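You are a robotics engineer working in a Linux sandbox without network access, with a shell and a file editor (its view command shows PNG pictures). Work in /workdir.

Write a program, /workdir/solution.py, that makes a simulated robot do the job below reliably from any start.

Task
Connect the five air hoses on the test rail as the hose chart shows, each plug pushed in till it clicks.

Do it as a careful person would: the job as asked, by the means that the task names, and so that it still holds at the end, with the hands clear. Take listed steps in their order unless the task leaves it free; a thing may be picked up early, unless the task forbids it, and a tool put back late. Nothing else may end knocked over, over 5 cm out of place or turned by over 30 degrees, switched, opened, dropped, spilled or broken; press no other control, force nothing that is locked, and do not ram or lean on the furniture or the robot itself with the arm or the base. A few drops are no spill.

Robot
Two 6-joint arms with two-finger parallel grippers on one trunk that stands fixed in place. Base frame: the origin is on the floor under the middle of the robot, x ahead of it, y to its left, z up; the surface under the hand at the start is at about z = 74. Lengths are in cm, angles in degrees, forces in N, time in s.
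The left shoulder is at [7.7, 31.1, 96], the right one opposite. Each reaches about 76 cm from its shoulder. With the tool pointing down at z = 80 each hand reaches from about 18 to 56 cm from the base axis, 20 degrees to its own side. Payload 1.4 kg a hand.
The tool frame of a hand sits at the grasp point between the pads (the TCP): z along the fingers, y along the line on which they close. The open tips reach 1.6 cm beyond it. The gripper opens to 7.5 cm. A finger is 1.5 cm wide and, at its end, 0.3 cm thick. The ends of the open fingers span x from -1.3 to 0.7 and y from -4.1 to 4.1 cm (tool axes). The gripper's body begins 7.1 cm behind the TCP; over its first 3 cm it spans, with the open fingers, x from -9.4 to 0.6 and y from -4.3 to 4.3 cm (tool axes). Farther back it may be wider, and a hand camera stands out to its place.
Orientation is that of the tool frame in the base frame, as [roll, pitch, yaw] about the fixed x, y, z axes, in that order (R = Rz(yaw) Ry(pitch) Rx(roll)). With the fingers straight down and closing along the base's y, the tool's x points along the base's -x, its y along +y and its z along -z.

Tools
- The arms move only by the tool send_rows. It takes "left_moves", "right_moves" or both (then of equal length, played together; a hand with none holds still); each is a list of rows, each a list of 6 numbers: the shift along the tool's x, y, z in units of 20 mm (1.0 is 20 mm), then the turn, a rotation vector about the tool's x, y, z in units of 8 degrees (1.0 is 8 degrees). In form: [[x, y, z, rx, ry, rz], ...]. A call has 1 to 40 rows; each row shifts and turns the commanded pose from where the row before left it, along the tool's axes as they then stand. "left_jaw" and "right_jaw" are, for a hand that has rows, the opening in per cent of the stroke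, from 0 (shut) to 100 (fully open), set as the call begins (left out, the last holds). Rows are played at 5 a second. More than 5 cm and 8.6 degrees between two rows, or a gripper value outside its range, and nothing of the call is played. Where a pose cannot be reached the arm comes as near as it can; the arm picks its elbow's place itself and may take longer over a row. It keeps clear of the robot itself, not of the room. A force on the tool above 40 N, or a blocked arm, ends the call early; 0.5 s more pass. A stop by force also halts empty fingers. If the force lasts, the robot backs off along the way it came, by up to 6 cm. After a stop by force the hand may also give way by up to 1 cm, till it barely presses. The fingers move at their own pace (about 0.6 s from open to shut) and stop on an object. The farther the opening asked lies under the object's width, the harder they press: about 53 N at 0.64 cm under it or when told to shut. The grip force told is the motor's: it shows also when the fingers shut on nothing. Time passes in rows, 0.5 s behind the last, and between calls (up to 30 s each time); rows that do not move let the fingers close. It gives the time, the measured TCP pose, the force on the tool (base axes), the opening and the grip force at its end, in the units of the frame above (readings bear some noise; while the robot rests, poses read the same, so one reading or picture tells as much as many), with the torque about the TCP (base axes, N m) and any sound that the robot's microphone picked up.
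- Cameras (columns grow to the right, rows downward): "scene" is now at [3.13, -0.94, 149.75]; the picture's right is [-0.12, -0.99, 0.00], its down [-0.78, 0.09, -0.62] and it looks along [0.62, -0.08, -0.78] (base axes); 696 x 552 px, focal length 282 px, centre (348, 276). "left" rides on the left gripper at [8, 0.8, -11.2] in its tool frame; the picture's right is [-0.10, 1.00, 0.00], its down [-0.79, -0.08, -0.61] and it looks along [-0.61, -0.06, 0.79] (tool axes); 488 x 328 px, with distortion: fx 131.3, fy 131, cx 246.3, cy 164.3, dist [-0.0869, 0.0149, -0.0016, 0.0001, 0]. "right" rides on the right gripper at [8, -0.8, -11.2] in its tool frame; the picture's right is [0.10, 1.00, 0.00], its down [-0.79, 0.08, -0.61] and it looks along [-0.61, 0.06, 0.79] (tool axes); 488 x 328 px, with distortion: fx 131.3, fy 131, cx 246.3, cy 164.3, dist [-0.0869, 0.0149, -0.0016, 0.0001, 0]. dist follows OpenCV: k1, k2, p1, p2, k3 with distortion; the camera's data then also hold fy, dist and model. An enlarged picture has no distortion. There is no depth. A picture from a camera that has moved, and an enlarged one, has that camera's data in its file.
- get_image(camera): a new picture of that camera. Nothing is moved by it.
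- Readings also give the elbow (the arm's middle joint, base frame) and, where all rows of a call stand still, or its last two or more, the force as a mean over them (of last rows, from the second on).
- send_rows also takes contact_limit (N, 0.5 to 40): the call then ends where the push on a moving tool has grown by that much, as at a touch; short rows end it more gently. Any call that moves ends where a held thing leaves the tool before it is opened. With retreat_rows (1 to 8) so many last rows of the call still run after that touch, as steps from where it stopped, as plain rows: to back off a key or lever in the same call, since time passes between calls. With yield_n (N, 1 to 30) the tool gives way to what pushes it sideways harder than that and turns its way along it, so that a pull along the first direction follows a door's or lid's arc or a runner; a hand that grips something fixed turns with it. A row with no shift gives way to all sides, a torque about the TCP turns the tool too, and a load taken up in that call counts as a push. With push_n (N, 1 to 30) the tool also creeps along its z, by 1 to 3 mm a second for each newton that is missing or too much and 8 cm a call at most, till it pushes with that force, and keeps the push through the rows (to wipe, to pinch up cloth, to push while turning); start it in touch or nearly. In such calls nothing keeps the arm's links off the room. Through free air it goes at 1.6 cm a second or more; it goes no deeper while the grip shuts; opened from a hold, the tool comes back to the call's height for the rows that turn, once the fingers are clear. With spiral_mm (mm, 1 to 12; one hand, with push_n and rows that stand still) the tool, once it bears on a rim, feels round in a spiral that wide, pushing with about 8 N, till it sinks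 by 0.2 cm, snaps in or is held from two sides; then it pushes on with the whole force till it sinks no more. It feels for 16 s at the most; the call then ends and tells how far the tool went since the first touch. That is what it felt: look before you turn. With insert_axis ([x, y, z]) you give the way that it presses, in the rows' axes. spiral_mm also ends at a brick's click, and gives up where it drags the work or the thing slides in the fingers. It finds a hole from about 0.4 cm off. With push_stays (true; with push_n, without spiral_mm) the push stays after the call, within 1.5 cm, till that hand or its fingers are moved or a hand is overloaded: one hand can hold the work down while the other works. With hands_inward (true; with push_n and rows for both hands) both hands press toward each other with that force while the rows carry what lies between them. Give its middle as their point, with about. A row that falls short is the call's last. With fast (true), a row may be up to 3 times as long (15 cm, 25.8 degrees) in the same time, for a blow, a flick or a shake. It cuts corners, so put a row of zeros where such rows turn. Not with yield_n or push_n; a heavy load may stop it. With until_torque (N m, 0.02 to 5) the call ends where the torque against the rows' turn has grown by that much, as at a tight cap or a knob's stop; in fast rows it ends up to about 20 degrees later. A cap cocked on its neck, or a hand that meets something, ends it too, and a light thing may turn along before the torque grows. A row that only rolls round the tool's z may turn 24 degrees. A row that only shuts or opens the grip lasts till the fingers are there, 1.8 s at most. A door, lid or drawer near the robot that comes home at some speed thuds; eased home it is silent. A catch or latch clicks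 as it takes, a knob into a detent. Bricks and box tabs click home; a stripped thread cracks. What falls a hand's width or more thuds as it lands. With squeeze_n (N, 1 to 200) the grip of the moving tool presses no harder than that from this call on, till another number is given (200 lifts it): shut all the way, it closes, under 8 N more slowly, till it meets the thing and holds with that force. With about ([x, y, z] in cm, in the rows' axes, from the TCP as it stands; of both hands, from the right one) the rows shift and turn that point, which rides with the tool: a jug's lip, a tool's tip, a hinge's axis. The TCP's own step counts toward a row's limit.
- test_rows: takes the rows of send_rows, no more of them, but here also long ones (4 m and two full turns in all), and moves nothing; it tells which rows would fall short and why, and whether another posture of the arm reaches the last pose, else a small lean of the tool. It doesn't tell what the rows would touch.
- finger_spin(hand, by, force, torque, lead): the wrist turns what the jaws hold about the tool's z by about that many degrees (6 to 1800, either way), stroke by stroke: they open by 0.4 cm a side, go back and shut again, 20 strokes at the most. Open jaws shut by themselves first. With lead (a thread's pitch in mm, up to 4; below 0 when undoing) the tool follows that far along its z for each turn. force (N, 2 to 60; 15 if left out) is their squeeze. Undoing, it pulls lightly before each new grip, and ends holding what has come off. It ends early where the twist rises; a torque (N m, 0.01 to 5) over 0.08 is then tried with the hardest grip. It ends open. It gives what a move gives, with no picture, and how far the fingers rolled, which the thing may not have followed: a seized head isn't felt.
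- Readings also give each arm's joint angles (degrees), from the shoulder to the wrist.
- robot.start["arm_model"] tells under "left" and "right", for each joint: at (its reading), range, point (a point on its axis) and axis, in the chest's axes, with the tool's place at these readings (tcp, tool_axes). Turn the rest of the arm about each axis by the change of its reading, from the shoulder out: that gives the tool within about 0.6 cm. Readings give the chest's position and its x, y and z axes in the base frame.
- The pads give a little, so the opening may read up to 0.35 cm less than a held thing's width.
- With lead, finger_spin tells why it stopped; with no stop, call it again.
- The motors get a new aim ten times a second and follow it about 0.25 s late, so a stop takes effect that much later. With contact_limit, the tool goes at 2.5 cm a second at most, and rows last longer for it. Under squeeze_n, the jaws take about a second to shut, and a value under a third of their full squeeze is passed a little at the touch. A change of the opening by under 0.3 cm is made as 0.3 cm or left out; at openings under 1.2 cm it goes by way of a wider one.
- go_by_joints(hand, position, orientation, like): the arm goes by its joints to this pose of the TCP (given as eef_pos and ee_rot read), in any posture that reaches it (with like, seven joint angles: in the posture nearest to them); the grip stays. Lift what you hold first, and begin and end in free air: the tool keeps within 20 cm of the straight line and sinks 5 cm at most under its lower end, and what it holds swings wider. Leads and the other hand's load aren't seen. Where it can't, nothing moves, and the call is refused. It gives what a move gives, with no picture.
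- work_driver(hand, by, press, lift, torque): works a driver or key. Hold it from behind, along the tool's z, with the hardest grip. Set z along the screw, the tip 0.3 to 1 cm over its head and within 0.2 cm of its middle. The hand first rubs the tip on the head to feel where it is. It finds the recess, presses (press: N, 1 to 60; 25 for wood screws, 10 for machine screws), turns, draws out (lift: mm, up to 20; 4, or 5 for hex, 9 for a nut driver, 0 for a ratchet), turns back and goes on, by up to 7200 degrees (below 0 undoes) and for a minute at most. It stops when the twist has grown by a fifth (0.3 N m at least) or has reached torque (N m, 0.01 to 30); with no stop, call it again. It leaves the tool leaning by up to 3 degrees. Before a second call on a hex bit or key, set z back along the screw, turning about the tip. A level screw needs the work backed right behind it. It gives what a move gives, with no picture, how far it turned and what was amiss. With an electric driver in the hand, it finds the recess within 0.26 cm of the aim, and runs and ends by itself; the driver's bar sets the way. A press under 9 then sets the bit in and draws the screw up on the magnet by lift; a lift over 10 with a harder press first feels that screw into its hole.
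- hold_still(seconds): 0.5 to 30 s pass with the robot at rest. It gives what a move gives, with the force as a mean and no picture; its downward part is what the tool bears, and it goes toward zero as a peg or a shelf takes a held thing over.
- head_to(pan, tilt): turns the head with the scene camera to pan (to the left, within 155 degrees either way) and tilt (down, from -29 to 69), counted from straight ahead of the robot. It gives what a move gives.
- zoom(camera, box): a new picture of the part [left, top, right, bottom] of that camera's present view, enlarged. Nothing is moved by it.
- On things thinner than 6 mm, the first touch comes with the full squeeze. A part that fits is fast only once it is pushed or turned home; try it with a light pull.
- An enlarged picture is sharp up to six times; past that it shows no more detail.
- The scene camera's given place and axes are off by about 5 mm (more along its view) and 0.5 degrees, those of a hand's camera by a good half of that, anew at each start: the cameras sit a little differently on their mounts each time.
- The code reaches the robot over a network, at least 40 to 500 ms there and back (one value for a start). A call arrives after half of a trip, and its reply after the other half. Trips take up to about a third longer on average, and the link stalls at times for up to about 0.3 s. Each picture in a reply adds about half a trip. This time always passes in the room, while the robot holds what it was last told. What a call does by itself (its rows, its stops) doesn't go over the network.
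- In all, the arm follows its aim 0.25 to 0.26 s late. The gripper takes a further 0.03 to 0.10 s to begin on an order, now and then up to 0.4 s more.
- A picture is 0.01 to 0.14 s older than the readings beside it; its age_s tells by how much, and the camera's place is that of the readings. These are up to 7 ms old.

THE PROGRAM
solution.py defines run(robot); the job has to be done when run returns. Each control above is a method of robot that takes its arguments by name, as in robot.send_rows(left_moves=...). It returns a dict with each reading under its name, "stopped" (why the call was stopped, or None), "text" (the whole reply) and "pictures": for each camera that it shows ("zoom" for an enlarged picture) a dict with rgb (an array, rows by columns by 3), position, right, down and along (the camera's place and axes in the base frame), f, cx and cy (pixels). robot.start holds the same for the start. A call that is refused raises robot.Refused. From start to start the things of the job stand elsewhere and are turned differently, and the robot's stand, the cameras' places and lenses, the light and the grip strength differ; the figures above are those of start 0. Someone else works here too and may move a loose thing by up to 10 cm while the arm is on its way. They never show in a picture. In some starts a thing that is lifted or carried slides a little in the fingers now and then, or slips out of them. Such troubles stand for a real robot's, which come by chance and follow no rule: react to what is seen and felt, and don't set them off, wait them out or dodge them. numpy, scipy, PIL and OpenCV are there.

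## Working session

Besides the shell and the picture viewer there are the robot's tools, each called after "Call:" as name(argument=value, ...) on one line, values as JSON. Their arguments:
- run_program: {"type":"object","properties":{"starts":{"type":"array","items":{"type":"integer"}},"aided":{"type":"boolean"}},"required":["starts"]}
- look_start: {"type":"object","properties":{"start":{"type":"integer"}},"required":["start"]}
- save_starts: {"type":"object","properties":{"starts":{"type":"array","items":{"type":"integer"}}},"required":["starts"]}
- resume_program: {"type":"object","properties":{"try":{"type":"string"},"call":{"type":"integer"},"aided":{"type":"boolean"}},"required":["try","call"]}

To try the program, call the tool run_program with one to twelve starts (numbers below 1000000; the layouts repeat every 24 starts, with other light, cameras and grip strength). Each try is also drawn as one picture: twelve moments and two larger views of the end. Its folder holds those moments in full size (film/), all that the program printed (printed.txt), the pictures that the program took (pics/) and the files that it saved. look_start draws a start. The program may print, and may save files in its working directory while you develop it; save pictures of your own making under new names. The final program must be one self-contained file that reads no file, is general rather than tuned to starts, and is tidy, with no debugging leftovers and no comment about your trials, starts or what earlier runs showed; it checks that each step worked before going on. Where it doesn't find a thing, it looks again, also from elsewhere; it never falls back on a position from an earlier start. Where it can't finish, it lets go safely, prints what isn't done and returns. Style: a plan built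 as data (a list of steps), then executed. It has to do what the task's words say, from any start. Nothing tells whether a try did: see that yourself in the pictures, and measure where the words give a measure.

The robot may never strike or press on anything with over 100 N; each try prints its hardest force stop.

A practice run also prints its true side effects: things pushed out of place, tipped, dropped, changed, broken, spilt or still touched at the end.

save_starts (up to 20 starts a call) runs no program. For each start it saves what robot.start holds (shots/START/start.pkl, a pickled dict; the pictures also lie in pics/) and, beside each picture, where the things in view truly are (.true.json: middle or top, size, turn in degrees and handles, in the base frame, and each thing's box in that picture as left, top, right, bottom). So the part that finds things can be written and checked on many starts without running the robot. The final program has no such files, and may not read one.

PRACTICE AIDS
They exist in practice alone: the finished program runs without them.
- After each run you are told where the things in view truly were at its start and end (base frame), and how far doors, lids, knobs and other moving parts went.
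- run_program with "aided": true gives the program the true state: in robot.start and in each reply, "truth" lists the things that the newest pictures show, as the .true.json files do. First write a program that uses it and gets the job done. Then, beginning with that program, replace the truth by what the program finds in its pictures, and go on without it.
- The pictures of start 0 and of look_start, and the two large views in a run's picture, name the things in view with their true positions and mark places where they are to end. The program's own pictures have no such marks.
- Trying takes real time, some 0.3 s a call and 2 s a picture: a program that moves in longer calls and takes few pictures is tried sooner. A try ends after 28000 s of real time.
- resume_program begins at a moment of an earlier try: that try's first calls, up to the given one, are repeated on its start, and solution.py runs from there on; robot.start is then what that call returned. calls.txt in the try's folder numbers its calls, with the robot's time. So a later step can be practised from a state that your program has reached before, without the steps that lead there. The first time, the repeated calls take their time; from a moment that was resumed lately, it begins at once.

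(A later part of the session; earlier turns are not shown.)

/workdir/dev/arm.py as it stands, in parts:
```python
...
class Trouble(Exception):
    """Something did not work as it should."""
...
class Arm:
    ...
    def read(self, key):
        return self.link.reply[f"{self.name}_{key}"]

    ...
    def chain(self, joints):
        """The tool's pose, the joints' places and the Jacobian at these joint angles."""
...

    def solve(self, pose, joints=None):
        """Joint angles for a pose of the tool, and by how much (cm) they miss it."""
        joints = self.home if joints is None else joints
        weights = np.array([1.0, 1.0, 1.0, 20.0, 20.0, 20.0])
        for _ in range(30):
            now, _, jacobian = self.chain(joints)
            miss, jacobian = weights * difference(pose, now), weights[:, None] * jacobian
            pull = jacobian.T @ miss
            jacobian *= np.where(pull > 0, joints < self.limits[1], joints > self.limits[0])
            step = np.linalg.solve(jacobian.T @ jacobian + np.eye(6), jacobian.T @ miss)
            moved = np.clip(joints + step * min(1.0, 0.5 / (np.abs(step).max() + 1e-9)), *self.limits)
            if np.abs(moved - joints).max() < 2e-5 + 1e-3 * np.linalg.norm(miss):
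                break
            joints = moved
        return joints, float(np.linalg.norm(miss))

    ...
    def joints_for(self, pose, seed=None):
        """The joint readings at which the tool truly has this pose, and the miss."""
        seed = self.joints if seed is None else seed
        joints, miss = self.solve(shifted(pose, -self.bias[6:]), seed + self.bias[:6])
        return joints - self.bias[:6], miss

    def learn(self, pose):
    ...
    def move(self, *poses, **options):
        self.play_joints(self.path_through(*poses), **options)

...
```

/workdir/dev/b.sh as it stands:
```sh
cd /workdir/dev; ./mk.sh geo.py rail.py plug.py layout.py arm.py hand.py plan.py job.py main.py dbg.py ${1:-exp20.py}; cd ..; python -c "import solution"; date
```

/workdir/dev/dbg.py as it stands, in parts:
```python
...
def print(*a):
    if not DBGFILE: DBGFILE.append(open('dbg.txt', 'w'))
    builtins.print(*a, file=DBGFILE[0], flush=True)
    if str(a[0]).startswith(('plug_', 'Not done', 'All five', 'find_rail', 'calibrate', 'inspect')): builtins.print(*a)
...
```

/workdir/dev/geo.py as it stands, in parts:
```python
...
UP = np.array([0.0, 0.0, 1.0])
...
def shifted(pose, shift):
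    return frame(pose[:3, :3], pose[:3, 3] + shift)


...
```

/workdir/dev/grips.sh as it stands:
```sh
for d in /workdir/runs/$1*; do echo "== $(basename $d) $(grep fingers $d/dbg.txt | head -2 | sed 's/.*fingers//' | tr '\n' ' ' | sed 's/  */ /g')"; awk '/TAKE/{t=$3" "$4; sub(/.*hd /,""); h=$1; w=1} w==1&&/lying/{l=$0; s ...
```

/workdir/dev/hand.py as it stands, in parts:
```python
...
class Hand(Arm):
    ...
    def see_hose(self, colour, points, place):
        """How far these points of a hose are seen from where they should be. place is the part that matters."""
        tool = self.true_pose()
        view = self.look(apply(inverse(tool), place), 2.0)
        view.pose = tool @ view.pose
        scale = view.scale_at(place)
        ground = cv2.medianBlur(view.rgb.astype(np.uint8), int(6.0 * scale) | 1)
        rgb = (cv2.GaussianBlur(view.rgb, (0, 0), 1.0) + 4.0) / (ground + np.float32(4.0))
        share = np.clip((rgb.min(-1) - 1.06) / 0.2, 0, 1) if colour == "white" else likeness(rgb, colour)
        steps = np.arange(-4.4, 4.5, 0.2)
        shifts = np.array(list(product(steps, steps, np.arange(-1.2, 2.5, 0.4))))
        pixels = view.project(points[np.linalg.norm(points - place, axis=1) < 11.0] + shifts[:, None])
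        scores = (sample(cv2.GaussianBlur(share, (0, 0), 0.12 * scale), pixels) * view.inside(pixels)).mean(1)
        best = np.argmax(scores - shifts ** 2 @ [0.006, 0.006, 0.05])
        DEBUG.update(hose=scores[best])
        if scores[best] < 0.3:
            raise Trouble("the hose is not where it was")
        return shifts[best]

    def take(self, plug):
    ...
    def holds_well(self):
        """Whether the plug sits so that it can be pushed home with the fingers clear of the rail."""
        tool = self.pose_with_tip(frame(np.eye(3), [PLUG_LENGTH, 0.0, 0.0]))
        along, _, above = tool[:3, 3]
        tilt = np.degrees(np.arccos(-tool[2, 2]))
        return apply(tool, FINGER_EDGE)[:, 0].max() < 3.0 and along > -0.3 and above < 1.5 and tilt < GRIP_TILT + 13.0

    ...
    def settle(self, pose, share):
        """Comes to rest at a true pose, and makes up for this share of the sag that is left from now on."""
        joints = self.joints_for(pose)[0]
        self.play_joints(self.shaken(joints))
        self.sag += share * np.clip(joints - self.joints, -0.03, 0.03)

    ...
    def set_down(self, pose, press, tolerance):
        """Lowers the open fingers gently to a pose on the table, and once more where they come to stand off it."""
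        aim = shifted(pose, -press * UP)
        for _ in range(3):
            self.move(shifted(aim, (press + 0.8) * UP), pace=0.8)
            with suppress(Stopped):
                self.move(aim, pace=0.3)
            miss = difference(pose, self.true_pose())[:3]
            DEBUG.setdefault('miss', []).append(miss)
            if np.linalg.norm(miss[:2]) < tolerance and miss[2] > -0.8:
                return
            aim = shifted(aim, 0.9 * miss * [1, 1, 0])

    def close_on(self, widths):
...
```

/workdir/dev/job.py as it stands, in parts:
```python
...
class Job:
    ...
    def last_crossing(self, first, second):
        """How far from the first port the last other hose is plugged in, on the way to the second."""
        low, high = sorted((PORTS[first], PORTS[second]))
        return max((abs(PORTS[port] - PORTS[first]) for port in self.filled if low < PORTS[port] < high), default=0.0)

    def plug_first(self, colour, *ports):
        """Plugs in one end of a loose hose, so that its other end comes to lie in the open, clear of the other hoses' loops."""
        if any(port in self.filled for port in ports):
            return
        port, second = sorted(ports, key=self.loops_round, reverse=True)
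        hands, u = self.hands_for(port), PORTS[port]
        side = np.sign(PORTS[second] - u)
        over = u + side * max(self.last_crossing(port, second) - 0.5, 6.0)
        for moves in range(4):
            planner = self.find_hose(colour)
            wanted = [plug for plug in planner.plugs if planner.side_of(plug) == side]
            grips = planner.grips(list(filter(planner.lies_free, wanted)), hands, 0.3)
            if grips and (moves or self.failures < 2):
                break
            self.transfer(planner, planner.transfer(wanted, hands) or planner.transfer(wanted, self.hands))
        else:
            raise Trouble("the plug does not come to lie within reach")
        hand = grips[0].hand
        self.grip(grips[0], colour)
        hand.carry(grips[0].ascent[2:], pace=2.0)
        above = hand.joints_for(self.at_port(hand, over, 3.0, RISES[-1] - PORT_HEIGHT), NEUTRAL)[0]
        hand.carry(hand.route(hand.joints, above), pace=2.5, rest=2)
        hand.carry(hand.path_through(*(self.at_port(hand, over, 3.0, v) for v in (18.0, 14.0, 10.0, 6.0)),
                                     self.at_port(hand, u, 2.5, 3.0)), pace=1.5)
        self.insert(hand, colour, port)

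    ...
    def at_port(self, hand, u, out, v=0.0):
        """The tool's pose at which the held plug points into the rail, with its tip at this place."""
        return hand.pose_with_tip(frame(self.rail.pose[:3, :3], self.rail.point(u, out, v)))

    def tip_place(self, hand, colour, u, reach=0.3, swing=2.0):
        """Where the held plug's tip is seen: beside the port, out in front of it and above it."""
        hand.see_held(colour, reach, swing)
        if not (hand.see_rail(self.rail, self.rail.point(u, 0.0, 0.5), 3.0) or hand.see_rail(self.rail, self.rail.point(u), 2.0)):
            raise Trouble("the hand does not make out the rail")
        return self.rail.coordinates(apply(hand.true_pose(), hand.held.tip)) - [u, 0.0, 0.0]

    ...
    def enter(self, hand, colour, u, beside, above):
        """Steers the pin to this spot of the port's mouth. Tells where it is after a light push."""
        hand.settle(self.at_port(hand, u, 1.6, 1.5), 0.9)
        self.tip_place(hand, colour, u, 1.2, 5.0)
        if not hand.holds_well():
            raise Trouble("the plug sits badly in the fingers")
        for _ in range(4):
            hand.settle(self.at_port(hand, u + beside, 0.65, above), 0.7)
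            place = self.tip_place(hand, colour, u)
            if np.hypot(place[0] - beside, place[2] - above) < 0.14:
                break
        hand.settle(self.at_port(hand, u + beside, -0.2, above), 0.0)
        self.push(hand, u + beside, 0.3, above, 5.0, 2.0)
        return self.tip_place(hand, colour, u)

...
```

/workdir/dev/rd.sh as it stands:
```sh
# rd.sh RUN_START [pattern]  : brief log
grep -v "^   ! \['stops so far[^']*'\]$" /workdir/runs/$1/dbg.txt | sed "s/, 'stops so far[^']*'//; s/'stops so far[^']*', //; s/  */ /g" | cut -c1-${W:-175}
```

View /workdir/pics/c.png

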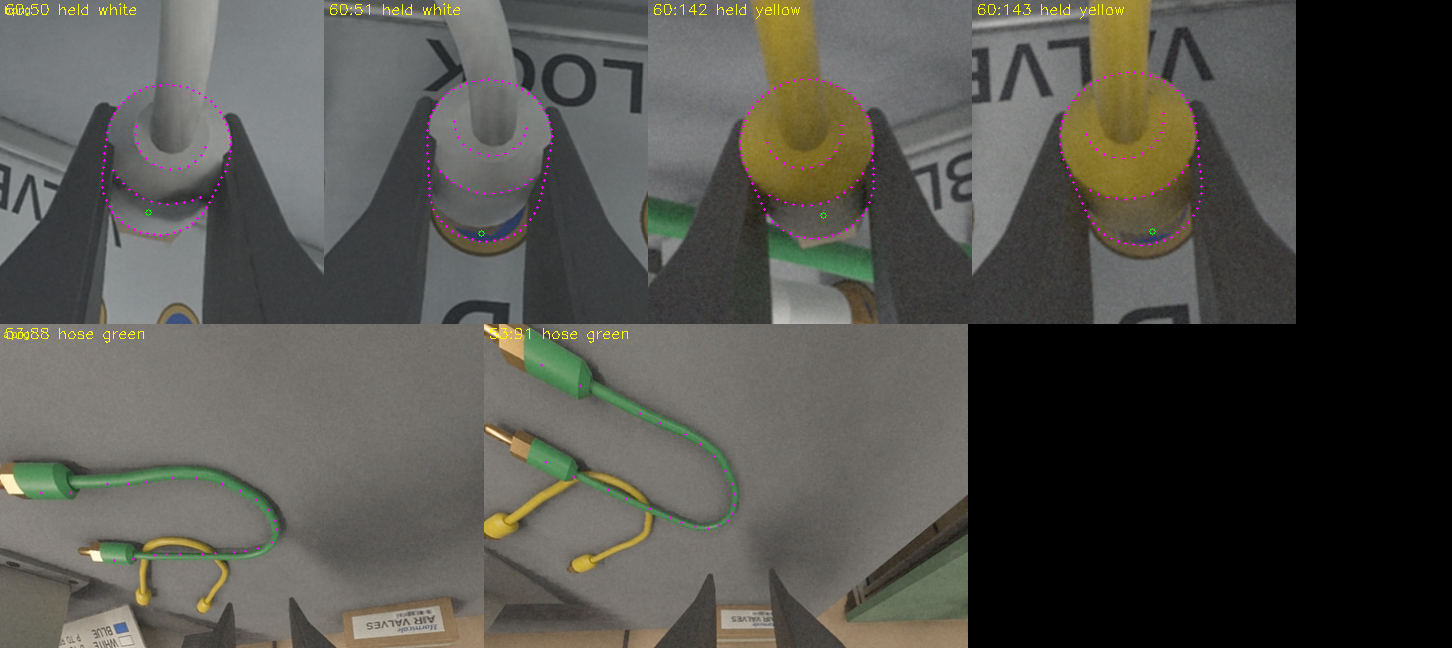

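```bash
cd /workdir/dev; python - <<'E'
def sub(f,a,b):
    s=open(f).read(); assert s.count(a)==1,(f,a,s.count(a)); open(f,'w').write(s.replace(a,b))
sub('arm.py','''    def solve(self, pose, joints=None):
        """Joint angles for a pose of the tool, and by how much (cm) they miss it."""
        joints = self.home if joints is None else joints
''','''    def solve(self, pose, joints, bias=0.0):
        """Joint readings for a pose of the tool, searched from these, and by how much (cm) they miss it."""
''')
sub('arm.py','now, _, jacobian = self.chain(joints)\n','now, _, jacobian = self.chain(joints + bias)\n')
sub('arm.py','''        seed = self.joints if seed is None else seed
        joints, miss = self.solve(shifted(pose, -self.bias[6:]), seed + self.bias[:6])
        return joints - self.bias[:6], miss
''','''        return self.solve(shifted(pose, -self.bias[6:]), self.joints if seed is None else seed, self.bias[:6])
''')
sub('hand.py','return shifts[best]\n','return shifts[best] * [1.0, 1.0, 0.5]\n')
sub('hand.py','''        aim = shifted(pose, -press * UP)
        for _ in range(3):
            self.move(shifted(aim, (press + 0.8) * UP), pace=0.8)
            with suppress(Stopped):
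                self.move(aim, pace=0.3)
''','''        offset = np.zeros(3)
        for _ in range(4):
            self.move(shifted(pose, offset + 0.8 * UP), pace=0.8)
            with suppress(Stopped):
                self.move(shifted(pose, offset - press * UP), pace=0.3)
''')
sub('hand.py','''            if np.linalg.norm(miss[:2]) < tolerance and miss[2] > -0.8:
                return
            aim = shifted(aim, 0.9 * miss * [1, 1, 0])
''','''            if miss[2] < -0.6:
                offset, press = offset + 0.4 * miss * [1, 1, 0], min(press + 0.7, 2.0)
            elif np.linalg.norm(miss[:2]) > tolerance:
                offset = offset + 0.9 * miss * [1, 1, 0]
            else:
                return
''')
sub('hand.py','and once more where they come to stand off it.','and once more where they come to stand off it or above it.')
sub('job.py','''        over = u + side * max(self.last_crossing(port, second) - 0.5, 6.0)
''','''        crossing = self.last_crossing(port, second)
        over, past = u + side * max(crossing - 0.5, 6.0), u - side * np.clip(7.5 - crossing, 0.0, 1.7)
''')
sub('job.py','''                                     self.at_port(hand, u, 2.5, 3.0)), pace=1.5)''','''                                     self.at_port(hand, past, 2.5, 3.0)), pace=1.5)''')
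sub('job.py','''        hand.settle(self.at_port(hand, u, 1.6, 1.5), 0.9)
        self.tip_place(hand, colour, u, 1.2, 5.0)
        if not hand.holds_well():
            raise Trouble("the plug sits badly in the fingers")
''','''        for out, v in ((1.6, 2.1), (2.4, 3.4)):
            hand.settle(self.at_port(hand, u, out, v), 0.9)
            self.tip_place(hand, colour, u, 1.2, 5.0)
            if hand.holds_well():
                break
        else:
            raise Trouble("the plug sits badly in the fingers")
''')
E
grep -n "solve(" *.py | grep -v linalg | grep "arm.py\|hand.py\|plan.py\|job.py"; cat t_plan.py | head -40; cd ..; bash dev/grips.sh 035 | awk '{print}' | grep -v "^==" | awk '{for(i=1;i<=NF;i++){if($i~/^s[-0-9]/)s=substr($i,2); if($i~/^a[-0-9]/)a=substr($i,2); if($i~/^t[0-9]/)t=substr($i,2)}; print s,a,t}' | python -c "
import sys,numpy as np
A=np.loadtxt(sys.stdin); print(len(A)); print(np.percentile(A,[0,5,25,50,75,95,100],axis=0))"
```

```text
arm.py:66:        return self.solve(self.reading, np.radians(self.read("joint angles"))[self.real])[0]
arm.py:79:    def solve(self, pose, joints, bias=0.0):
arm.py:100:        return self.solve(shifted(pose, -self.bias[6:]), self.joints if seed is None else seed, self.bias[:6])
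exec(open('show.py').read())
RP=pickle.load(open('/workdir/pics/rails.pkl','rb'))
FIRST={'blue':('AIR','P',-1),'red':('UP','A',1),'white':('OUT','D',-1),'green':('IN','C',-1),'yellow':('DOWN','B',1)}
for s in [int(a) for a in sys.argv[1:]] or range(24):
    L=survey(s); rail=Rail(RP[s]); t0=time.time(); H=fake_hands(s)
    for h in H: h.bias[6]=-1.0
    lay=Layout([View(l['pic']) for l in L if l['tag']=='table'],rail,[]); txt=''
    def able_for(port):
        home=grip_pose(Plug(rail.point(PORTS[port],1.0),rail.pose[:3,0]))
        return [h for h in H if h.reaches(home) is not None and h.strain(home[:3,3],rail.heading)<2.4]
    for c in (['blue','red','white','green','yellow'] if len(able_for('IN'))==2 else ['blue','white','green','red','yellow']):
        port,second,side=FIRST[c]
        P=Planner(lay,H,c,0); able=able_for(port)
        want=[p for p in P.plugs if P.side_of(p)==side]
        g=P.grips(list(filter(P.lies_free,want)),able,0.3)
        txt+=f" | {c[0]}{len(able)}{len(want)}{'' if all(map(P.lies_free,want)) else 'T'} "
        if g: txt+='D'+g[0].hand.name[0]
        else:
            r=P.transfer(want,able)
            if r is None: txt+='NONE'
            else:
                g,pl=r; txt+=('h' if not g.plug else 'P' if g.plug in want else 'p')+g.hand.name[0]
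                txt+=f" t{np.degrees(np.arccos(-g.pose[2,2])):.0f}"
                p=(want or P.plugs)[0]; m=p.carried(pl.pose@inverse(g.pose)); txt+=f" ({m.middle[0]:.0f},{m.middle[1]:.0f},{m.heading:.0f}) {pl.cost:.0f}"
        lay.shares[c]*=0
        a,b=PORTS[port],PORTS[second]; t=np.linspace(0,np.pi,60)
        pts=lay.cell(lay.seen_at(rail.point((a+b)/2+(a-b)/2*np.cos(t),3+8.5*np.sin(t)**0.7,-0.7),lay.z))
        cv2.polylines(lay.shares[c],[np.round(pts).astype(np.int32)],False,1.0,5)
    print(s,txt,'%.0fs'%(time.time()-t0),flush=True)
83
[[ 0.18   0.52  37.   ]
 [ 0.341  0.74  39.   ]
 [ 0.505  0.77  39.   ]
 [ 0.62   0.83  40.   ]
 [ 0.73   0.88  40.   ]
 [ 0.889  1.064 41.   ]
 [ 0.98   1.7   43.   ]]
```

```bash
cd /workdir; bash dev/b.sh
```

```text
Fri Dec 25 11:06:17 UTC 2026
```

Call:
run_program(starts=[61,62,64,65,66,67,68,69,71,48], aided=true)

```text
start 61: the program ran to its end; ended at 927 s after 444 calls; force stops 0; side effects: none; picture: runs/036_start61/film.png
truly, at the start (base frame, cm): red air hose middle [39.2, -30.4, 74.5]; red plug middle [38.8, -21.0, 74.8], turned -21.0 degrees; red plug middle [45.9, -23.8, 74.8], turned -21.0 degrees; yellow air hose middle [65.3, 30.3, 74.5]; yellow plug middle [68.2, 21.3, 74.8], turned 174.0 degrees; yellow plug middle [60.6, 22.1, 74.8], turned 174.0 degrees; green air hose middle [38.5, 28.1, 74.5]; green plug middle [41.3, 19.2, 74.8], turned 174.0 degrees; green plug middle [33.8, 20.0, 74.8], turned 174.0 degrees; white air hose middle [65.0, -47.9, 74.5]; white plug middle [69.0, -39.4, 74.8], turned -1.0 degrees; blue air hose middle [33.2, -8.3, 74.5]; blue plug middle [42.3, -6.1, 74.8], turned -101.0 degrees; blue plug middle [40.9, -13.6, 74.8], turned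 -101.0 degrees
truly, at the end (base frame, cm): red air hose middle [39.7, 11.3, 77.6]; red plug middle [48.2, 16.3, 78.5], turned -90.0 degrees; red plug middle [48.1, 6.3, 78.5], turned -90.0 degrees; yellow air hose middle [39.7, 7.2, 77.8]; yellow plug middle [48.2, 12.1, 78.5], turned -90.0 degrees; yellow plug middle [48.2, 2.1, 78.5], turned -90.0 degrees; green air hose middle [40.0, -9.3, 78.1]; green plug middle [48.1, -2.2, 78.5], turned -89.0 degrees; green plug middle [48.1, -16.3, 78.5], turned -91.0 degrees; white air hose middle [40.0, -13.3, 77.9]; white plug middle [48.1, -6.3, 78.5], turned -91.0 degrees; white plug middle [48.1, -20.5, 78.5], turned -92.0 degrees; blue air hose middle [40.3, -18.4, 77.8]; blue plug middle [48.1, -10.5, 78.5], turned -89.0 degrees; blue plug middle [48.1, -26.3, 78.5], turned -91.0 degrees
All five hoses are connected.

start 62: the program ran to its end; ended at 1478 s after 647 calls; force stops 0; side effects: none; picture: runs/036_start62/film.png
truly, at the start (base frame, cm): red air hose middle [48.1, -41.7, 74.5]; red plug middle [40.3, -36.5, 74.8], turned 32.0 degrees; red plug middle [46.7, -32.4, 74.8], turned 33.0 degrees; yellow plug middle [61.5, 30.8, 74.8], turned 168.0 degrees; green air hose middle [44.8, 33.2, 74.5]; green plug middle [45.8, 23.9, 74.8], turned 163.0 degrees; green plug middle [38.6, 26.1, 74.8], turned 163.0 degrees; white air hose middle [64.6, -38.0, 74.5]; white plug middle [65.6, -28.6, 74.8], turned 18.0 degrees; blue air hose middle [33.9, -10.8, 74.5]; blue plug middle [43.0, -8.3, 74.8], turned -99.0 degrees; blue plug middle [41.8, -15.8, 74.8], turned -99.0 degrees
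truly, at the end (base frame, cm): red air hose middle [39.7, 11.3, 77.4]; red plug middle [48.2, 16.3, 78.5], turned -90.0 degrees; red plug middle [48.1, 6.3, 78.5], turned -90.0 degrees; yellow air hose middle [39.7, 7.2, 78.1]; yellow plug middle [48.2, 12.1, 78.5], turned -90.0 degrees; yellow plug middle [48.1, 2.1, 78.5], turned -90.0 degrees; green air hose middle [39.9, -9.4, 77.9]; green plug middle [48.1, -2.2, 78.5], turned -87.0 degrees; green plug middle [48.1, -16.3, 78.5], turned -91.0 degrees; white air hose middle [38.8, -14.9, 77.4]; white plug middle [43.8, -7.7, 75.8], turned -73.0 degrees; white plug middle [48.1, -20.5, 78.5], turned -92.0 degrees; blue air hose middle [40.4, -18.5, 77.0]; blue plug middle [48.1, -10.6, 78.4], turned -88.0 degrees; blue plug middle [48.1, -26.3, 78.5], turned -92.0 degrees
plug_second white OUT D: the plug sits badly in the fingers
plug_second white OUT D: the free plug does not come to lie within reach
plug_second white OUT D: the free plug does not come to lie within reach
plug_second white OUT D: the plug is not where it was
plug_second white OUT D: the plug is not where it was
plug_second white OUT D: the fingers did not close on it
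Not done: white in D

start 64: the program ran to its end; ended at 955 s after 445 calls; force stops 0; side effects: none; picture: runs/036_start64/film.png
truly, at the start (base frame, cm): red air hose middle [48.1, -33.1, 74.5]; red plug middle [41.6, -26.3, 74.8], turned 19.0 degrees; red plug middle [48.8, -23.7, 74.8], turned 20.0 degrees; yellow air hose middle [69.7, 51.5, 74.5]; yellow plug middle [69.3, 42.1, 74.8], turned 153.0 degrees; yellow plug middle [62.4, 45.5, 74.8], turned 154.0 degrees; green air hose middle [43.2, 49.0, 74.5]; green plug middle [47.9, 40.8, 74.8], turned -174.0 degrees; green plug middle [40.3, 40.0, 74.8], turned -173.0 degrees; white air hose middle [63.9, -30.3, 74.5]; white plug middle [63.4, -20.9, 74.8], turned -21.0 degrees; white plug middle [70.5, -23.6, 74.8], turned -21.0 degrees; blue air hose middle [34.8, 11.5, 74.5]; blue plug middle [44.1, 12.8, 74.8], turned -107.0 degrees; blue plug middle [41.9, 5.5, 74.8], turned -107.0 degrees
truly, at the end (base frame, cm): red air hose middle [39.7, 26.3, 77.7]; red plug middle [48.2, 31.3, 78.5], turned -90.0 degrees; red plug middle [48.2, 21.3, 78.5], turned -90.0 degrees; yellow air hose middle [39.7, 22.2, 77.8]; yellow plug middle [48.2, 27.1, 78.5], turned -90.0 degrees; yellow plug middle [48.2, 17.1, 78.5], turned -90.0 degrees; green air hose middle [40.0, 5.7, 77.9]; green plug middle [48.2, 12.9, 78.5], turned -90.0 degrees; green plug middle [48.1, -1.3, 78.5], turned -90.0 degrees; white air hose middle [40.0, 1.5, 77.7]; white plug middle [48.1, 8.7, 78.5], turned -89.0 degrees; white plug middle [48.1, -5.5, 78.5], turned -91.0 degrees; blue air hose middle [40.3, -3.4, 77.6]; blue plug middle [48.1, 4.4, 78.5], turned -89.0 degrees; blue plug middle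 [48.1, -11.3, 78.5], turned -91.0 degrees
All five hoses are connected.

start 65: the program ran to its end; ended at 867 s after 430 calls; force stops 0; side effects: none; picture: runs/036_start65/film.png
truly, at the start (base frame, cm): red air hose middle [44.4, -40.8, 74.5]; red plug middle [43.8, -31.4, 74.8], turned -21.0 degrees; red plug middle [51.0, -34.1, 74.8], turned -21.0 degrees; yellow air hose middle [66.8, 42.4, 74.5]; yellow plug middle [69.7, 33.5, 74.8], turned 174.0 degrees; yellow plug middle [62.1, 34.2, 74.8], turned 175.0 degrees; green air hose middle [38.8, 35.3, 74.5]; green plug middle [43.3, 27.1, 74.8], turned -174.0 degrees; green plug middle [35.8, 26.3, 74.8], turned -174.0 degrees; white air hose middle [68.7, -37.3, 74.5]; white plug middle [68.4, -27.9, 74.8], turned -21.0 degrees; white plug middle [75.4, -30.7, 74.8], turned -21.0 degrees; blue air hose middle [36.0, 11.8, 74.5]; blue plug middle [45.4, 13.1, 74.8], turned -107.0 degrees; blue plug middle [43.2, 5.8, 74.8], turned -107.0 degrees
truly, at the end (base frame, cm): red air hose middle [39.7, 16.3, 77.7]; red plug middle [48.2, 21.3, 78.5], turned -90.0 degrees; red plug middle [48.2, 11.3, 78.5], turned -90.0 degrees; yellow air hose middle [39.7, 12.2, 78.2]; yellow plug middle [48.2, 17.1, 78.5], turned -90.0 degrees; yellow plug middle [48.2, 7.1, 78.5], turned -90.0 degrees; green air hose middle [40.0, -4.3, 77.8]; green plug middle [48.1, 2.9, 78.5], turned -90.0 degrees; green plug middle [48.1, -11.3, 78.5], turned -91.0 degrees; white air hose middle [40.0, -8.5, 77.6]; white plug middle [48.1, -1.4, 78.5], turned -89.0 degrees; white plug middle [48.1, -15.5, 78.5], turned -91.0 degrees; blue air hose middle [40.3, -13.4, 77.4]; blue plug middle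 [48.1, -5.6, 78.5], turned -88.0 degrees; blue plug middle [48.1, -21.3, 78.5], turned -91.0 degrees
All five hoses are connected.

start 66: the program ran to its end; ended at 875 s after 423 calls; force stops 0; side effects: none; picture: runs/036_start66/film.png
truly, at the start (base frame, cm): red air hose middle [43.0, -29.3, 74.5]; red plug middle [35.9, -23.1, 74.8], turned 26.0 degrees; red plug middle [42.7, -19.9, 74.8], turned 26.0 degrees; yellow air hose middle [67.5, 35.3, 74.5]; yellow plug middle [68.2, 25.9, 74.8], turned -152.0 degrees; green air hose middle [44.6, 38.0, 74.5]; green plug middle [51.2, 31.2, 74.8], turned -159.0 degrees; green plug middle [44.1, 28.5, 74.8], turned -159.0 degrees; white air hose middle [65.2, -42.6, 74.5]; white plug middle [60.7, -34.4, 74.8], turned 5.0 degrees; white plug middle [68.2, -33.7, 74.8], turned 5.0 degrees; blue air hose middle [36.8, -12.2, 74.5]; blue plug middle [43.1, -5.2, 74.8], turned -67.0 degrees; blue plug middle [46.1, -12.2, 74.8], turned -67.0 degrees
truly, at the end (base frame, cm): red air hose middle [39.7, 16.4, 77.6]; red plug middle [48.2, 21.3, 78.5], turned -90.0 degrees; red plug middle [48.2, 11.3, 78.5], turned -90.0 degrees; yellow air hose middle [39.7, 12.1, 77.7]; yellow plug middle [48.2, 17.1, 78.5], turned -90.0 degrees; yellow plug middle [48.1, 7.1, 78.5], turned -90.0 degrees; green air hose middle [40.0, -4.3, 78.0]; green plug middle [48.1, 2.9, 78.5], turned -89.0 degrees; green plug middle [48.1, -11.3, 78.5], turned -91.0 degrees; white air hose middle [40.0, -8.6, 77.8]; white plug middle [48.1, -1.4, 78.5], turned -89.0 degrees; white plug middle [48.1, -15.5, 78.5], turned -91.0 degrees; blue air hose middle [40.3, -13.4, 77.4]; blue plug middle [48.1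, -5.6, 78.5], turned -89.0 degrees; blue plug middle [48.1, -21.3, 78.5], turned -91.0 degrees
All five hoses are connected.

start 67: the program ran to its end; ended at 1190 s after 462 calls; force stops 0; side effects: none; picture: runs/036_start67/film.png
truly, at the start (base frame, cm): red air hose middle [41.4, -38.3, 74.5]; red plug middle [33.9, -32.6, 74.8], turned 29.0 degrees; red plug middle [40.5, -28.9, 74.8], turned 29.0 degrees; yellow air hose middle [65.0, 34.3, 74.5]; yellow plug middle [72.5, 28.7, 74.8], turned -150.0 degrees; yellow plug middle [65.9, 24.9, 74.8], turned -150.0 degrees; green air hose middle [46.9, 39.0, 74.5]; green plug middle [52.8, 31.7, 74.8], turned -165.0 degrees; green plug middle [45.5, 29.7, 74.8], turned -164.0 degrees; white air hose middle [69.4, -43.6, 74.5]; white plug middle [62.1, -37.7, 74.8], turned 27.0 degrees; white plug middle [68.8, -34.2, 74.8], turned 27.0 degrees; blue air hose middle [35.7, -10.4, 74.5]; blue plug middle [45.1, -10.9, 74.8], turned -118.0 degrees; blue plug middle [41.6, -17.7, 74.8], turned -117.0 degrees
truly, at the end (base frame, cm): red air hose middle [39.7, 11.4, 77.6]; red plug middle [48.1, 16.3, 78.5], turned -90.0 degrees; red plug middle [48.1, 6.3, 78.5], turned -90.0 degrees; yellow air hose middle [39.7, 7.1, 77.8]; yellow plug middle [48.1, 12.1, 78.5], turned -90.0 degrees; yellow plug middle [48.1, 2.1, 78.5], turned -90.0 degrees; green air hose middle [40.0, -9.3, 77.8]; green plug middle [48.1, -2.1, 78.5], turned -89.0 degrees; green plug middle [48.1, -16.3, 78.5], turned -91.0 degrees; white air hose middle [40.0, -13.5, 77.7]; white plug middle [48.1, -6.3, 78.5], turned -89.0 degrees; white plug middle [48.1, -20.5, 78.5], turned -91.0 degrees;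 blue air hose middle [40.3, -18.4, 77.6]; blue plug middle [48.1, -10.5, 78.5], turned -89.0 degrees; blue plug middle [48.1, -26.3, 78.5], turned -91.0 degrees
plug_first white OUT D: the plug sits badly in the fingers
All five hoses are connected.

start 68: the program ran to its end; ended at 975 s after 470 calls; force stops 0; side effects: none; picture: runs/036_start68/film.png
truly, at the start (base frame, cm): red air hose middle [39.9, -39.1, 74.5]; red plug middle [35.2, -30.9, 74.8], turned 6.0 degrees; red plug middle [42.8, -30.1, 74.8], turned 6.0 degrees; yellow air hose middle [65.9, 35.2, 74.5]; yellow plug middle [72.5, 28.6, 74.8], turned -159.0 degrees; yellow plug middle [66.2, 26.1, 74.9], turned -154.0 degrees; green air hose middle [62.8, 32.7, 74.7]; green plug middle [54.6, 28.5, 74.9], turned 141.0 degrees; white air hose middle [66.8, -40.1, 74.5]; white plug middle [62.0, -32.1, 74.8], turned 7.0 degrees; white plug middle [69.5, -31.1, 74.8], turned 7.0 degrees; blue air hose middle [35.3, -9.5, 74.5]; blue plug middle [42.5, -3.5, 74.8], turned -74.0 degrees; blue plug middle [44.6, -10.8, 74.8], turned -74.0 degrees
truly, at the end (base frame, cm): red air hose middle [39.7, 16.4, 77.7]; red plug middle [48.2, 21.3, 78.5], turned -90.0 degrees; red plug middle [48.2, 11.3, 78.5], turned -90.0 degrees; yellow air hose middle [39.7, 12.2, 77.8]; yellow plug middle [48.2, 17.1, 78.5], turned -90.0 degrees; yellow plug middle [48.2, 7.1, 78.5], turned -90.0 degrees; green air hose middle [39.1, -7.4, 76.9]; green plug middle [46.9, -1.0, 74.9], turned -69.0 degrees; green plug middle [48.1, -11.3, 78.5], turned -91.0 degrees; white air hose middle [40.1, -8.5, 77.7]; white plug middle [48.1, -1.3, 78.5], turned -90.0 degrees; white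 plug middle [48.1, -15.5, 78.5], turned -91.0 degrees; blue air hose middle [40.3, -13.4, 77.5]; blue plug middle [48.1, -5.5, 78.5], turned -89.0 degrees; blue plug middle [48.1, -21.3, 78.5], turned -91.0 degrees
plug_first green IN C: the plug does not come to lie within reach
plug_second green IN C: the fingers did not close on it
plug_second green IN C: there is no way to take the hose
plug_second green IN C: there is no way to take the hose
plug_second green IN C: there is no way to take the hose
plug_second green IN C: there is no way to take the hose
plug_second green IN C: there is no way to take the hose
Not done: green in C

start 69: the program ran to its end; ended at 927 s after 438 calls; force stops 0; side effects: none; picture: runs/036_start69/film.png
truly, at the start (base frame, cm): red air hose middle [35.4, -29.4, 74.5]; red plug middle [33.9, -20.1, 74.8], turned -14.0 degrees; red plug middle [41.2, -22.0, 74.8], turned -14.0 degrees; green air hose middle [35.0, 31.7, 74.5]; green plug middle [42.9, 26.6, 74.8], turned -146.0 degrees; green plug middle [36.5, 22.4, 74.8], turned -146.0 degrees; white air hose middle [54.8, -39.1, 74.5]; white plug middle [50.4, -30.8, 74.8], turned 5.0 degrees; blue air hose middle [35.2, -10.9, 74.5]; blue plug middle [42.8, -5.4, 74.8], turned -79.0 degrees; blue plug middle [44.3, -12.9, 74.8], turned -78.0 degrees
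truly, at the end (base frame, cm): red air hose middle [39.7, 16.3, 77.7]; red plug middle [48.2, 21.3, 78.5], turned -90.0 degrees; red plug middle [48.2, 11.3, 78.5], turned -90.0 degrees; yellow air hose middle [39.7, 12.2, 78.0]; yellow plug middle [48.2, 17.1, 78.5], turned -90.0 degrees; yellow plug middle [48.1, 7.1, 78.5], turned -90.0 degrees; green air hose middle [40.0, -4.3, 77.8]; green plug middle [48.1, 2.9, 78.5], turned -90.0 degrees; green plug middle [48.1, -11.3, 78.5], turned -91.0 degrees; white air hose middle [40.1, -8.5, 77.5]; white plug middle [48.1, -1.4, 78.5], turned -89.0 degrees; white plug middle [48.1, -15.5, 78.5], turned -91.0 degrees; blue air hose middle [40.4, -13.4, 77.4]; blue plug middle [48.1, -5.6, 78.5], turned -89.0 degrees; blue plug middle [48.1, -21.3, 78.5], turned -91.0 degrees
All five hoses are connected.

start 71: the program ran to its end; ended at 961 s after 439 calls; force stops 0; side effects: none; picture: runs/036_start71/film.png
truly, at the start (base frame, cm): red air hose middle [45.6, -40.6, 74.5]; red plug middle [39.6, -33.3, 74.8], turned 16.0 degrees; red plug middle [46.9, -31.3, 74.8], turned 16.0 degrees; yellow air hose middle [69.1, 34.0, 74.5]; yellow plug middle [73.2, 25.5, 74.8], turned -178.0 degrees; yellow plug middle [65.6, 25.3, 74.8], turned -178.0 degrees; green air hose middle [36.2, 31.6, 74.5]; green plug middle [41.2, 23.6, 74.8], turned -172.0 degrees; green plug middle [33.6, 22.5, 74.8], turned -172.0 degrees; white air hose middle [54.4, -42.6, 74.5]; white plug middle [51.5, -33.6, 74.8], turned -6.0 degrees; white plug middle [59.0, -34.4, 74.8], turned -5.0 degrees; blue air hose middle [33.0, -7.7, 74.5]; blue plug middle [38.5, -0.1, 74.8], turned -60.0 degrees;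 blue plug middle [42.3, -6.6, 74.8], turned -60.0 degrees
truly, at the end (base frame, cm): red air hose middle [39.7, 16.4, 77.7]; red plug middle [48.1, 21.3, 78.5], turned -90.0 degrees; red plug middle [48.1, 11.3, 78.5], turned -90.0 degrees; yellow air hose middle [39.7, 12.2, 78.1]; yellow plug middle [48.1, 17.1, 78.5], turned -90.0 degrees; yellow plug middle [48.1, 7.1, 78.5], turned -90.0 degrees; green air hose middle [40.0, -4.3, 77.8]; green plug middle [48.1, 2.9, 78.5], turned -90.0 degrees; green plug middle [48.1, -11.3, 78.5], turned -91.0 degrees; white air hose middle [40.0, -8.5, 77.7]; white plug middle [48.1, -1.3, 78.5], turned -89.0 degrees; white plug middle [48.1, -15.5, 78.5], turned -91.0 degrees; blue air hose middle [40.3, -13.4, 77.6]; blue plug middle [48.1, -5.5, 78.5], turned -89.0 degrees; blue plug middle [48.1, -21.3, 78.5], turned -91.0 degrees
All five hoses are connected.

start 48: the program ran to its end; ended at 895 s after 432 calls; force stops 0; side effects: none; picture: runs/036_start48/film.png
truly, at the start (base frame, cm): red air hose middle [43.7, -42.5, 74.5]; red plug middle [41.1, -33.5, 74.8], turned -8.0 degrees; red plug middle [48.7, -34.5, 74.8], turned -8.0 degrees; yellow air hose middle [65.2, 35.3, 74.5]; yellow plug middle [68.6, 26.6, 74.8], turned 178.0 degrees; yellow plug middle [61.0, 26.9, 74.8], turned 178.0 degrees; green air hose middle [47.0, 39.6, 74.5]; green plug middle [47.7, 30.2, 74.8], turned 161.0 degrees; green plug middle [40.5, 32.7, 74.8], turned 161.0 degrees; white air hose middle [59.7, -42.1, 74.5]; white plug middle [58.7, -32.7, 74.8], turned -17.0 degrees; white plug middle [65.9, -35.0, 74.8], turned -17.0 degrees; blue air hose middle [38.2, 11.0, 74.5]; blue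 plug middle [46.8, 14.7, 74.8], turned -91.0 degrees; blue plug middle [46.7, 7.1, 74.8], turned -91.0 degrees
truly, at the end (base frame, cm): red air hose middle [39.7, 16.3, 77.7]; red plug middle [48.2, 21.3, 78.5], turned -90.0 degrees; red plug middle [48.1, 11.3, 78.5], turned -90.0 degrees; yellow air hose middle [39.7, 12.2, 78.0]; yellow plug middle [48.2, 17.1, 78.5], turned -90.0 degrees; yellow plug middle [48.1, 7.1, 78.5], turned -90.0 degrees; green air hose middle [40.0, -4.3, 78.0]; green plug middle [48.1, 2.9, 78.5], turned -90.0 degrees; green plug middle [48.1, -11.3, 78.5], turned -91.0 degrees; white air hose middle [40.0, -8.5, 77.7]; white plug middle [48.1, -1.3, 78.5], turned -90.0 degrees; white plug middle [48.1, -15.5, 78.5], turned -91.0 degrees; blue air hose middle [40.3, -13.4, 77.5]; blue plug middle [48.1, -5.5, 78.5], turned -89.0 degrees; blue plug middle [48.1, -21.3, 78.5], turned -91.0 degrees
All five hoses are connected.
```

```bash
cd /workdir; W=185 bash dev/rd.sh 036_start62 | awk '/TAKE white/{n++} n>=1&&!d{print} /FOUND green/{if(n>1)d=1}' | grep -v heard | tail -n +8 | head -52
```

```text
 c141 tip [0.1 0.65 0.08] hd -0.4 p 0.2 | [46.3, -20.6, 78.6] -1 90
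 c145 tip [-0.01 -0.22 0.05] hd -0.4 p -0.2 | [47.2, -20.5, 78.5] -1 89
c153 [48] FOUND white ['[43.95 -8.66 75.57] 15 90 s1 free'] 22 spots t=352
c153 TAKE white right plug at [42.4 -9.1 76.3] hd 15 tilt 40 open 3.6 cost 0.1 | ['[44.1, -8.4, 75.1] 19 68', '[48.1, -20.5, 78.5] 0 90'] [0.01 2.76 0. ]
 [49] lying white q0.59 d[-0.14 0.17 0.27] [43.76 -8.51 75.76] 17 85 | [44.1, -8.4, 75.1] 19 68
 [50] lying white q0.51 d[ 0.45 -0.13 0.06] [44.26 -8.6 75.79] 10 85 | [44.1, -8.4, 75.1] 19 68
 closed 1.46 miss [-0.23 -0.55 -0.59] [-0.2 -0.52 -0.73] [-0.33 -0.51 -0.38] [-0.21 -0.34 -0.57] [-1.3, 1.5, 5.3]
 [51] held q0.68 sc0.19 r36/36 d[-0.74 0. 0.33] s1.42 a0.68 t45 [43.03 -6.55 79.93] 10 81 | [43.6, -6.4, 78.6] 19 67
 [52] held q0.70 sc0.25 r36/36 d[ 0.08 -0.11 0.06] s1.35 a0.67 t44 [44.86 -6.98 80.94] -2 90 | [45.4, -6.7, 79.7] 6 76
 c174 tip [0.54 1.63 1.68] hd -1.7 p 0.6 | [45.4, -6.7, 79.7] 6 76
 [54] held q0.73 sc0.55 r57/57 d[-0.23 -0.25 0.33] s1.60 a0.54 t40 [45.71 -6.75 79.5 ] -3 94 | [46.4, -6.3, 78.2] 8 75
 c177 tip [0.24 0.84 0.46] hd -3.2 p 4.3 | [46.4, -6.3, 78.2] 8 75
 [56] held q0.79 sc0.30 r57/57 d[-0.03 0.04 -0.02] s1.63 a0.54 t40 [45.88 -6.71 79.15] 1 90 | [46.5, -6.1, 77.8] 13 71
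 c180 tip [-0.07 0.71 -0. ] hd 1.0 p -0.4 | [46.5, -6.1, 77.8] 13 71
 [58] held q0.69 sc0.26 r0/0 d[-0.02 0.22 0.35] s1.68 a0.39 t36 [46.3 -6.63 79.09] 3 93 | [46.9, -6.2, 77.6] 12 70
 c184 tip [-0.18 0.33 0.03] hd 3.6 p 3.3 | [46.9, -6.2, 77.6] 12 70
 [60] held q0.68 sc0.36 r57/57 d[-0.03 0.02 -0.39] s1.65 a0.54 t41 [45.06 -6.54 81.17] -0 85 | [45.8, -6.4, 79.9] 10 67
 c188 tip [0.1 1.42 1.86] hd -0.1 p -4.8 | [45.8, -6.4, 79.9] 10 67
 [62] held q0.81 sc0.28 r57/21 d[ 0.15 0.08 -0.14] s1.49 a0.62 t42 [44.24 -6.56 82.34] 1 89 | [44.8, -6.2, 81.1] 8 72
 c191 tip [-0.18 2.33 3.11] hd 1.4 p -1.3 | [44.8, -6.2, 81.1] 8 72
 [64] held q0.78 sc0.37 r0/21 d[ 0.01 -0.16 0.13] s1.49 a0.56 t41 [45.79 -6.93 79.14] -2 91 | [46.4, -6.5, 77.8] 6 73
 c194 tip [0.31 0.74 0. ] hd -1.8 p 1.2 | [46.4, -6.5, 77.8] 6 73
 c197 tip [ 0.03 0.73 -0.08] hd 0.7 p -1.4 | [46.4, -6.4, 77.9] 9 72
 [68] held q0.74 sc0.33 r30/30 d[0. 0.14 0.14] s1.53 a0.55 t40 [46.37 -6.79 79.01] 2 91 | [46.9, -6.5, 77.7] 8 72
 c201 tip [ 0.02 0.21 -0.14] hd 2.4 p 0.7 | [46.9, -6.5, 77.7] 8 72
 [70] held q0.65 sc0.23 r30/27 d[-0.02 -0.17 -0.56] s1.42 a0.70 t49 [44.95 -6.77 81.1 ] -3 82 | [45.6, -6.6, 80.0] 6 71
 c205 tip [0.4 1.57 1.63] hd -2.8 p -8.2 | [45.6, -6.6, 80.0] 6 71
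 c208 tip [0.03 0.48 0.11] hd -0.2 p -0.4 | [46.6, -6.3, 78.3] 5 79
 [74] held q0.78 sc0.58 r21/18 d[-0.13 -0.06 0.46] s1.50 a0.63 t42 [46.36 -6.89 79.25] -1 96 | [46.8, -6.3, 78.0] 6 79
 c212 tip [0.09 0.3 0.29] hd -0.1 p 5.8 | [46.8, -6.3, 78.0] 6 79
 [76] held q0.69 sc0.20 r24/39 d[ 0.11 0.07 -0.29] s1.34 a0.71 t46 [45.08 -6.71 81.09] 1 86 | [45.6, -6.5, 80.0] 8 73
 c216 tip [0.19 1.42 1.8 ] hd 0.6 p -4.1 | [45.6, -6.5, 80.0] 8 73
 [78] held q0.78 sc0.37 r42/42 d[-0.12 -0.03 0.26] s1.49 a0.63 t43 [45.65 -6.64 78.94] -0 93 | [46.3, -6.3, 77.7] 6 77
 c219 tip [-0.02 0.9 -0.12] hd 0.3 p 3.5 | [46.3, -6.3, 77.7] 6 77
 [80] held q0.74 sc0.30 r45/51 d[-0.11 -0.06 0.33] s1.63 a0.52 t38 [45.86 -6.6 78.98] -1 95 | [46.5, -6.2, 77.6] 8 73
 c222 tip [-0.05 0.73 -0.01] hd -0.8 p 4.6 | [46.5, -6.2, 77.6] 8 73
 [82] held q0.66 sc0.30 r45/54 d[-0.09 0.37 0.18] s1.72 a0.40 t37 [45.93 -6.66 79.1 ] 5 92 | [46.6, -6.4, 77.6] 10 69
 c225 tip [-0.14 0.62 0.01] hd 4.8 p 1.7 | [46.6, -6.4, 77.6] 10 69
 [84] held q0.79 sc0.13 r36/9 d[ 0.13 -0.05 -0.53] s1.50 a0.62 t43 [46.07 -6.69 78.59] -1 83 | [46.6, -6.6, 77.3] 6 67
 c228 tip [ 0.19 0.46 -0.82] hd -0.7 p -6.6 | [46.6, -6.6, 77.3] 6 67
 [86] held q0.72 sc0.16 r45/45 d[ 0.1 0.07 -0.38] s1.32 a0.74 t48 [46.49 -6.8 78.39] 1 84 | [46.9, -6.5, 77.3] 4 73
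 c232 tip [-0.06 0.11 -1.04] hd 1.5 p -6.2 | [46.9, -6.5, 77.3] 4 73
 [88] held q0.82 sc0.28 r27/27 d[-0.41 0.08 0.92] s1.75 a0.40 t36 [44.54 -6.58 81.67] 1 103 | [45.4, -6.5, 80.2] 1 79
 c236 tip [-0.01 2.02 2.98] hd 1.6 p 12.7 | [45.4, -6.5, 80.2] 1 79
 [90] held q0.62 sc0.28 r12/12 d[-0.05 0.24 0.4 ] s1.80 a0.22 t30 [44.18 -6.52 82.62] 3 95 | [44.8, -6.5, 80.9] 4 66
 c239 tip [-0.23 2.46 3.65] hd 3.0 p 5.1 | [44.8, -6.5, 80.9] 4 66
plug_second white OUT D: the plug sits badly in the fingers
c246 [93] FOUND white ['[44.32 -8.41 75.57] 15 90 s1 free'] 20 spots t=582
c246 TRANSFER right hose at [ 34. -14.4 76.4] hd 70 tilt 15 open 3.6 cost 1.2 -> at [34. -9.4 76.4] hd 70 tilt 15 open 3.6 cost 1.2 trail [15.04 7.97] | ['[44.5, -8.1, 75.1] 17 69', '[4
 [94] hose score 0.55 shift [-0.6 1.6 -0.2]
 closed 0.45 miss [ 0. -0. -0.02] [-3.2, -3.4, 12.3]
c263 [96] FOUND white ['[46.09 -9.51 75.57] 7 90 s1 free'] 22 spots t=612
```

```bash
cd /workdir; W=215 bash dev/rd.sh 036_start68 | awk '/FOUND green/{n++} n>=1&&!d{print} /FOUND yellow/{if(n>1)d=1}' | grep -v "heard\| tip " | head -48
```

```text
c260 [89] FOUND green ['[55.48 29.08 74.03] -128 90 s-1 free'] 18 spots t=546
c260 TRANSFER left hose at [57.7 32.4 74.7] hd -82 tilt 40 open 5.2 cost 5.4 -> at [44.5 40.5 74.7] hd 38 tilt 40 open 5.2 cost 0.5 trail [-6.9 -9.82] | ['[54.6, 28.5, 74.9] -129 88']
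 [90] hose score 0.59 shift [ 0. -0.4 0. ]
 closed 0.45 miss [ 0.05 -0.12 0.09] [-2.3, 1.9, 4.9]
c277 [92] FOUND green ['[50.8 42.89 74.03] 38 90 s-1 TANGLED', '[51.2 39.41 74.03] -15 90 s1 TANGLED'] 21 spots t=588
c277 TRANSFER left hose at [39.6 42.6 74.9] hd 12 tilt 15 open 3.6 cost 1.5 -> at [35.5 48. 74.9] hd 12 tilt 15 open 3.6 cost 0.7 trail [16.3 -1.28] | ['[49.7, 42.0, 75.4] 37 89']
 [93] hose score 0.58 shift [-0.2 0.2 0.4]
 closed 0.48 miss [-0.04 -0.07 0.34] [-1.7, -0.3, 7.9]
c294 [95] FOUND green ['[47.95 46.28 74.03] -15 90 s1 TANGLED', '[47.05 49.52 74.03] 38 90 s-1 TANGLED'] 19 spots t=625
c294 TRANSFER left hose at [40. 43.2 74.9] hd 28 tilt 15 open 3.6 cost 1.5 -> at [37. 30. 74.9] hd 4 tilt 15 open 3.6 cost 1.0 trail [12.08 6.47] | ['[46.3, 48.9, 74.8] 42 90']
 [96] hose score 0.66 shift [0. 0.4 0. ]
 closed 0.5 miss [-0.08 0.01 -0. ] [-2.5, -0.7, 10.8]
c311 [98] FOUND green ['[45.97 31.36 74.03] 7 90 s-1 TANGLED', '[45.42 28.61 74.03] -38 90 s1 TANGLED'] 18 spots t=662
c311 TRANSFER left hose at [34.3 35.3 74.8] hd 16 tilt 0 open 3.6 cost 1.6 -> at [37. 45. 74.8] hd -20 tilt 0 open 3.6 cost 1.1 trail [16.03 -7. ] | ['[45.3, 31.0, 74.9] 11 83']
 [99] hose score 0.49 shift [-0.2 -0.2 0.4]
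 closed 0.48 miss [-0.11 -0.09 0.5 ] [-1.1, 0.1, 8.0]
plug_first green IN C: the plug does not come to lie within reach
c330 [101] FOUND green ['[46.64 35.08 74.03] -53 90 s1 free', '[42.23 32.15 74.03] -45 90 s-1 free'] 21 spots t=702
c330 TAKE green left plug at [41.1 33.3 74.8] hd -45 tilt 40 open 3.6 cost 0.8 | ['[41.9, 31.8, 74.8] -42 90']
 [102] lying green q0.92 d[0.04 0.34 0.05] [42.52 32.38 74.11] -43 92 | [41.9, 31.8, 74.8] -42 90
 [103] lying green q0.90 d[-0.3 0.04 0.14] [42.32 32.62 74.22] -43 91 | [41.9, 31.8, 74.8] -42 90
 closed 1.54 miss [-0.13 0.06 0.08] [-2.0, -1.1, 6.0]
 [104] held q0.88 sc0.58 r33/33 d[-0.15 -0.02 -0.02] s0.80 a0.73 t39 [41.49 32.53 78.24] -42 90 | [41.0, 31.6, 78.7] -42 89
 [105] held q0.83 sc0.71 r33/33 d[-0.07 0.04 -0. ] s0.87 a0.74 t39 [ 45.28 -10.71 78.49] -1 89 | [45.0, -11.0, 79.5] 0 89
c365 [114] FOUND green ['[44.86 -0.08 74.03] 30 90 s1 free'] 18 spots t=783
c365 TRANSFER left hose at [34.4 -9. 74.7] hd -73 tilt 40 open 3.6 cost 1.5 -> at [34.4 -4. 74.7] hd -73 tilt 40 open 3.6 cost 1.5 trail [14. 11.32] | ['[44.3, -0.6, 74.9] 34 83', '[48.1, -11.3, 78.5] 0 90']
 [115] hose score 0.48 shift [-0.4 -4.4 0.6]
 closed 0.0 miss [-0.41 0.43 0.51] [-1.1, 0.5, 2.0]
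plug_second green IN C: the fingers did not close on it
c379 [117] FOUND green [] 16 spots t=810
plug_second green IN C: there is no way to take the hose
c383 [119] FOUND green [] 17 spots t=814
plug_second green IN C: there is no way to take the hose
c387 [121] FOUND yellow ['[58.24 31.07 74.03] -30 90 s-1 free', '[61.6 35.27 74.03] -45 90 s1 free'] 20 spots t=819
```

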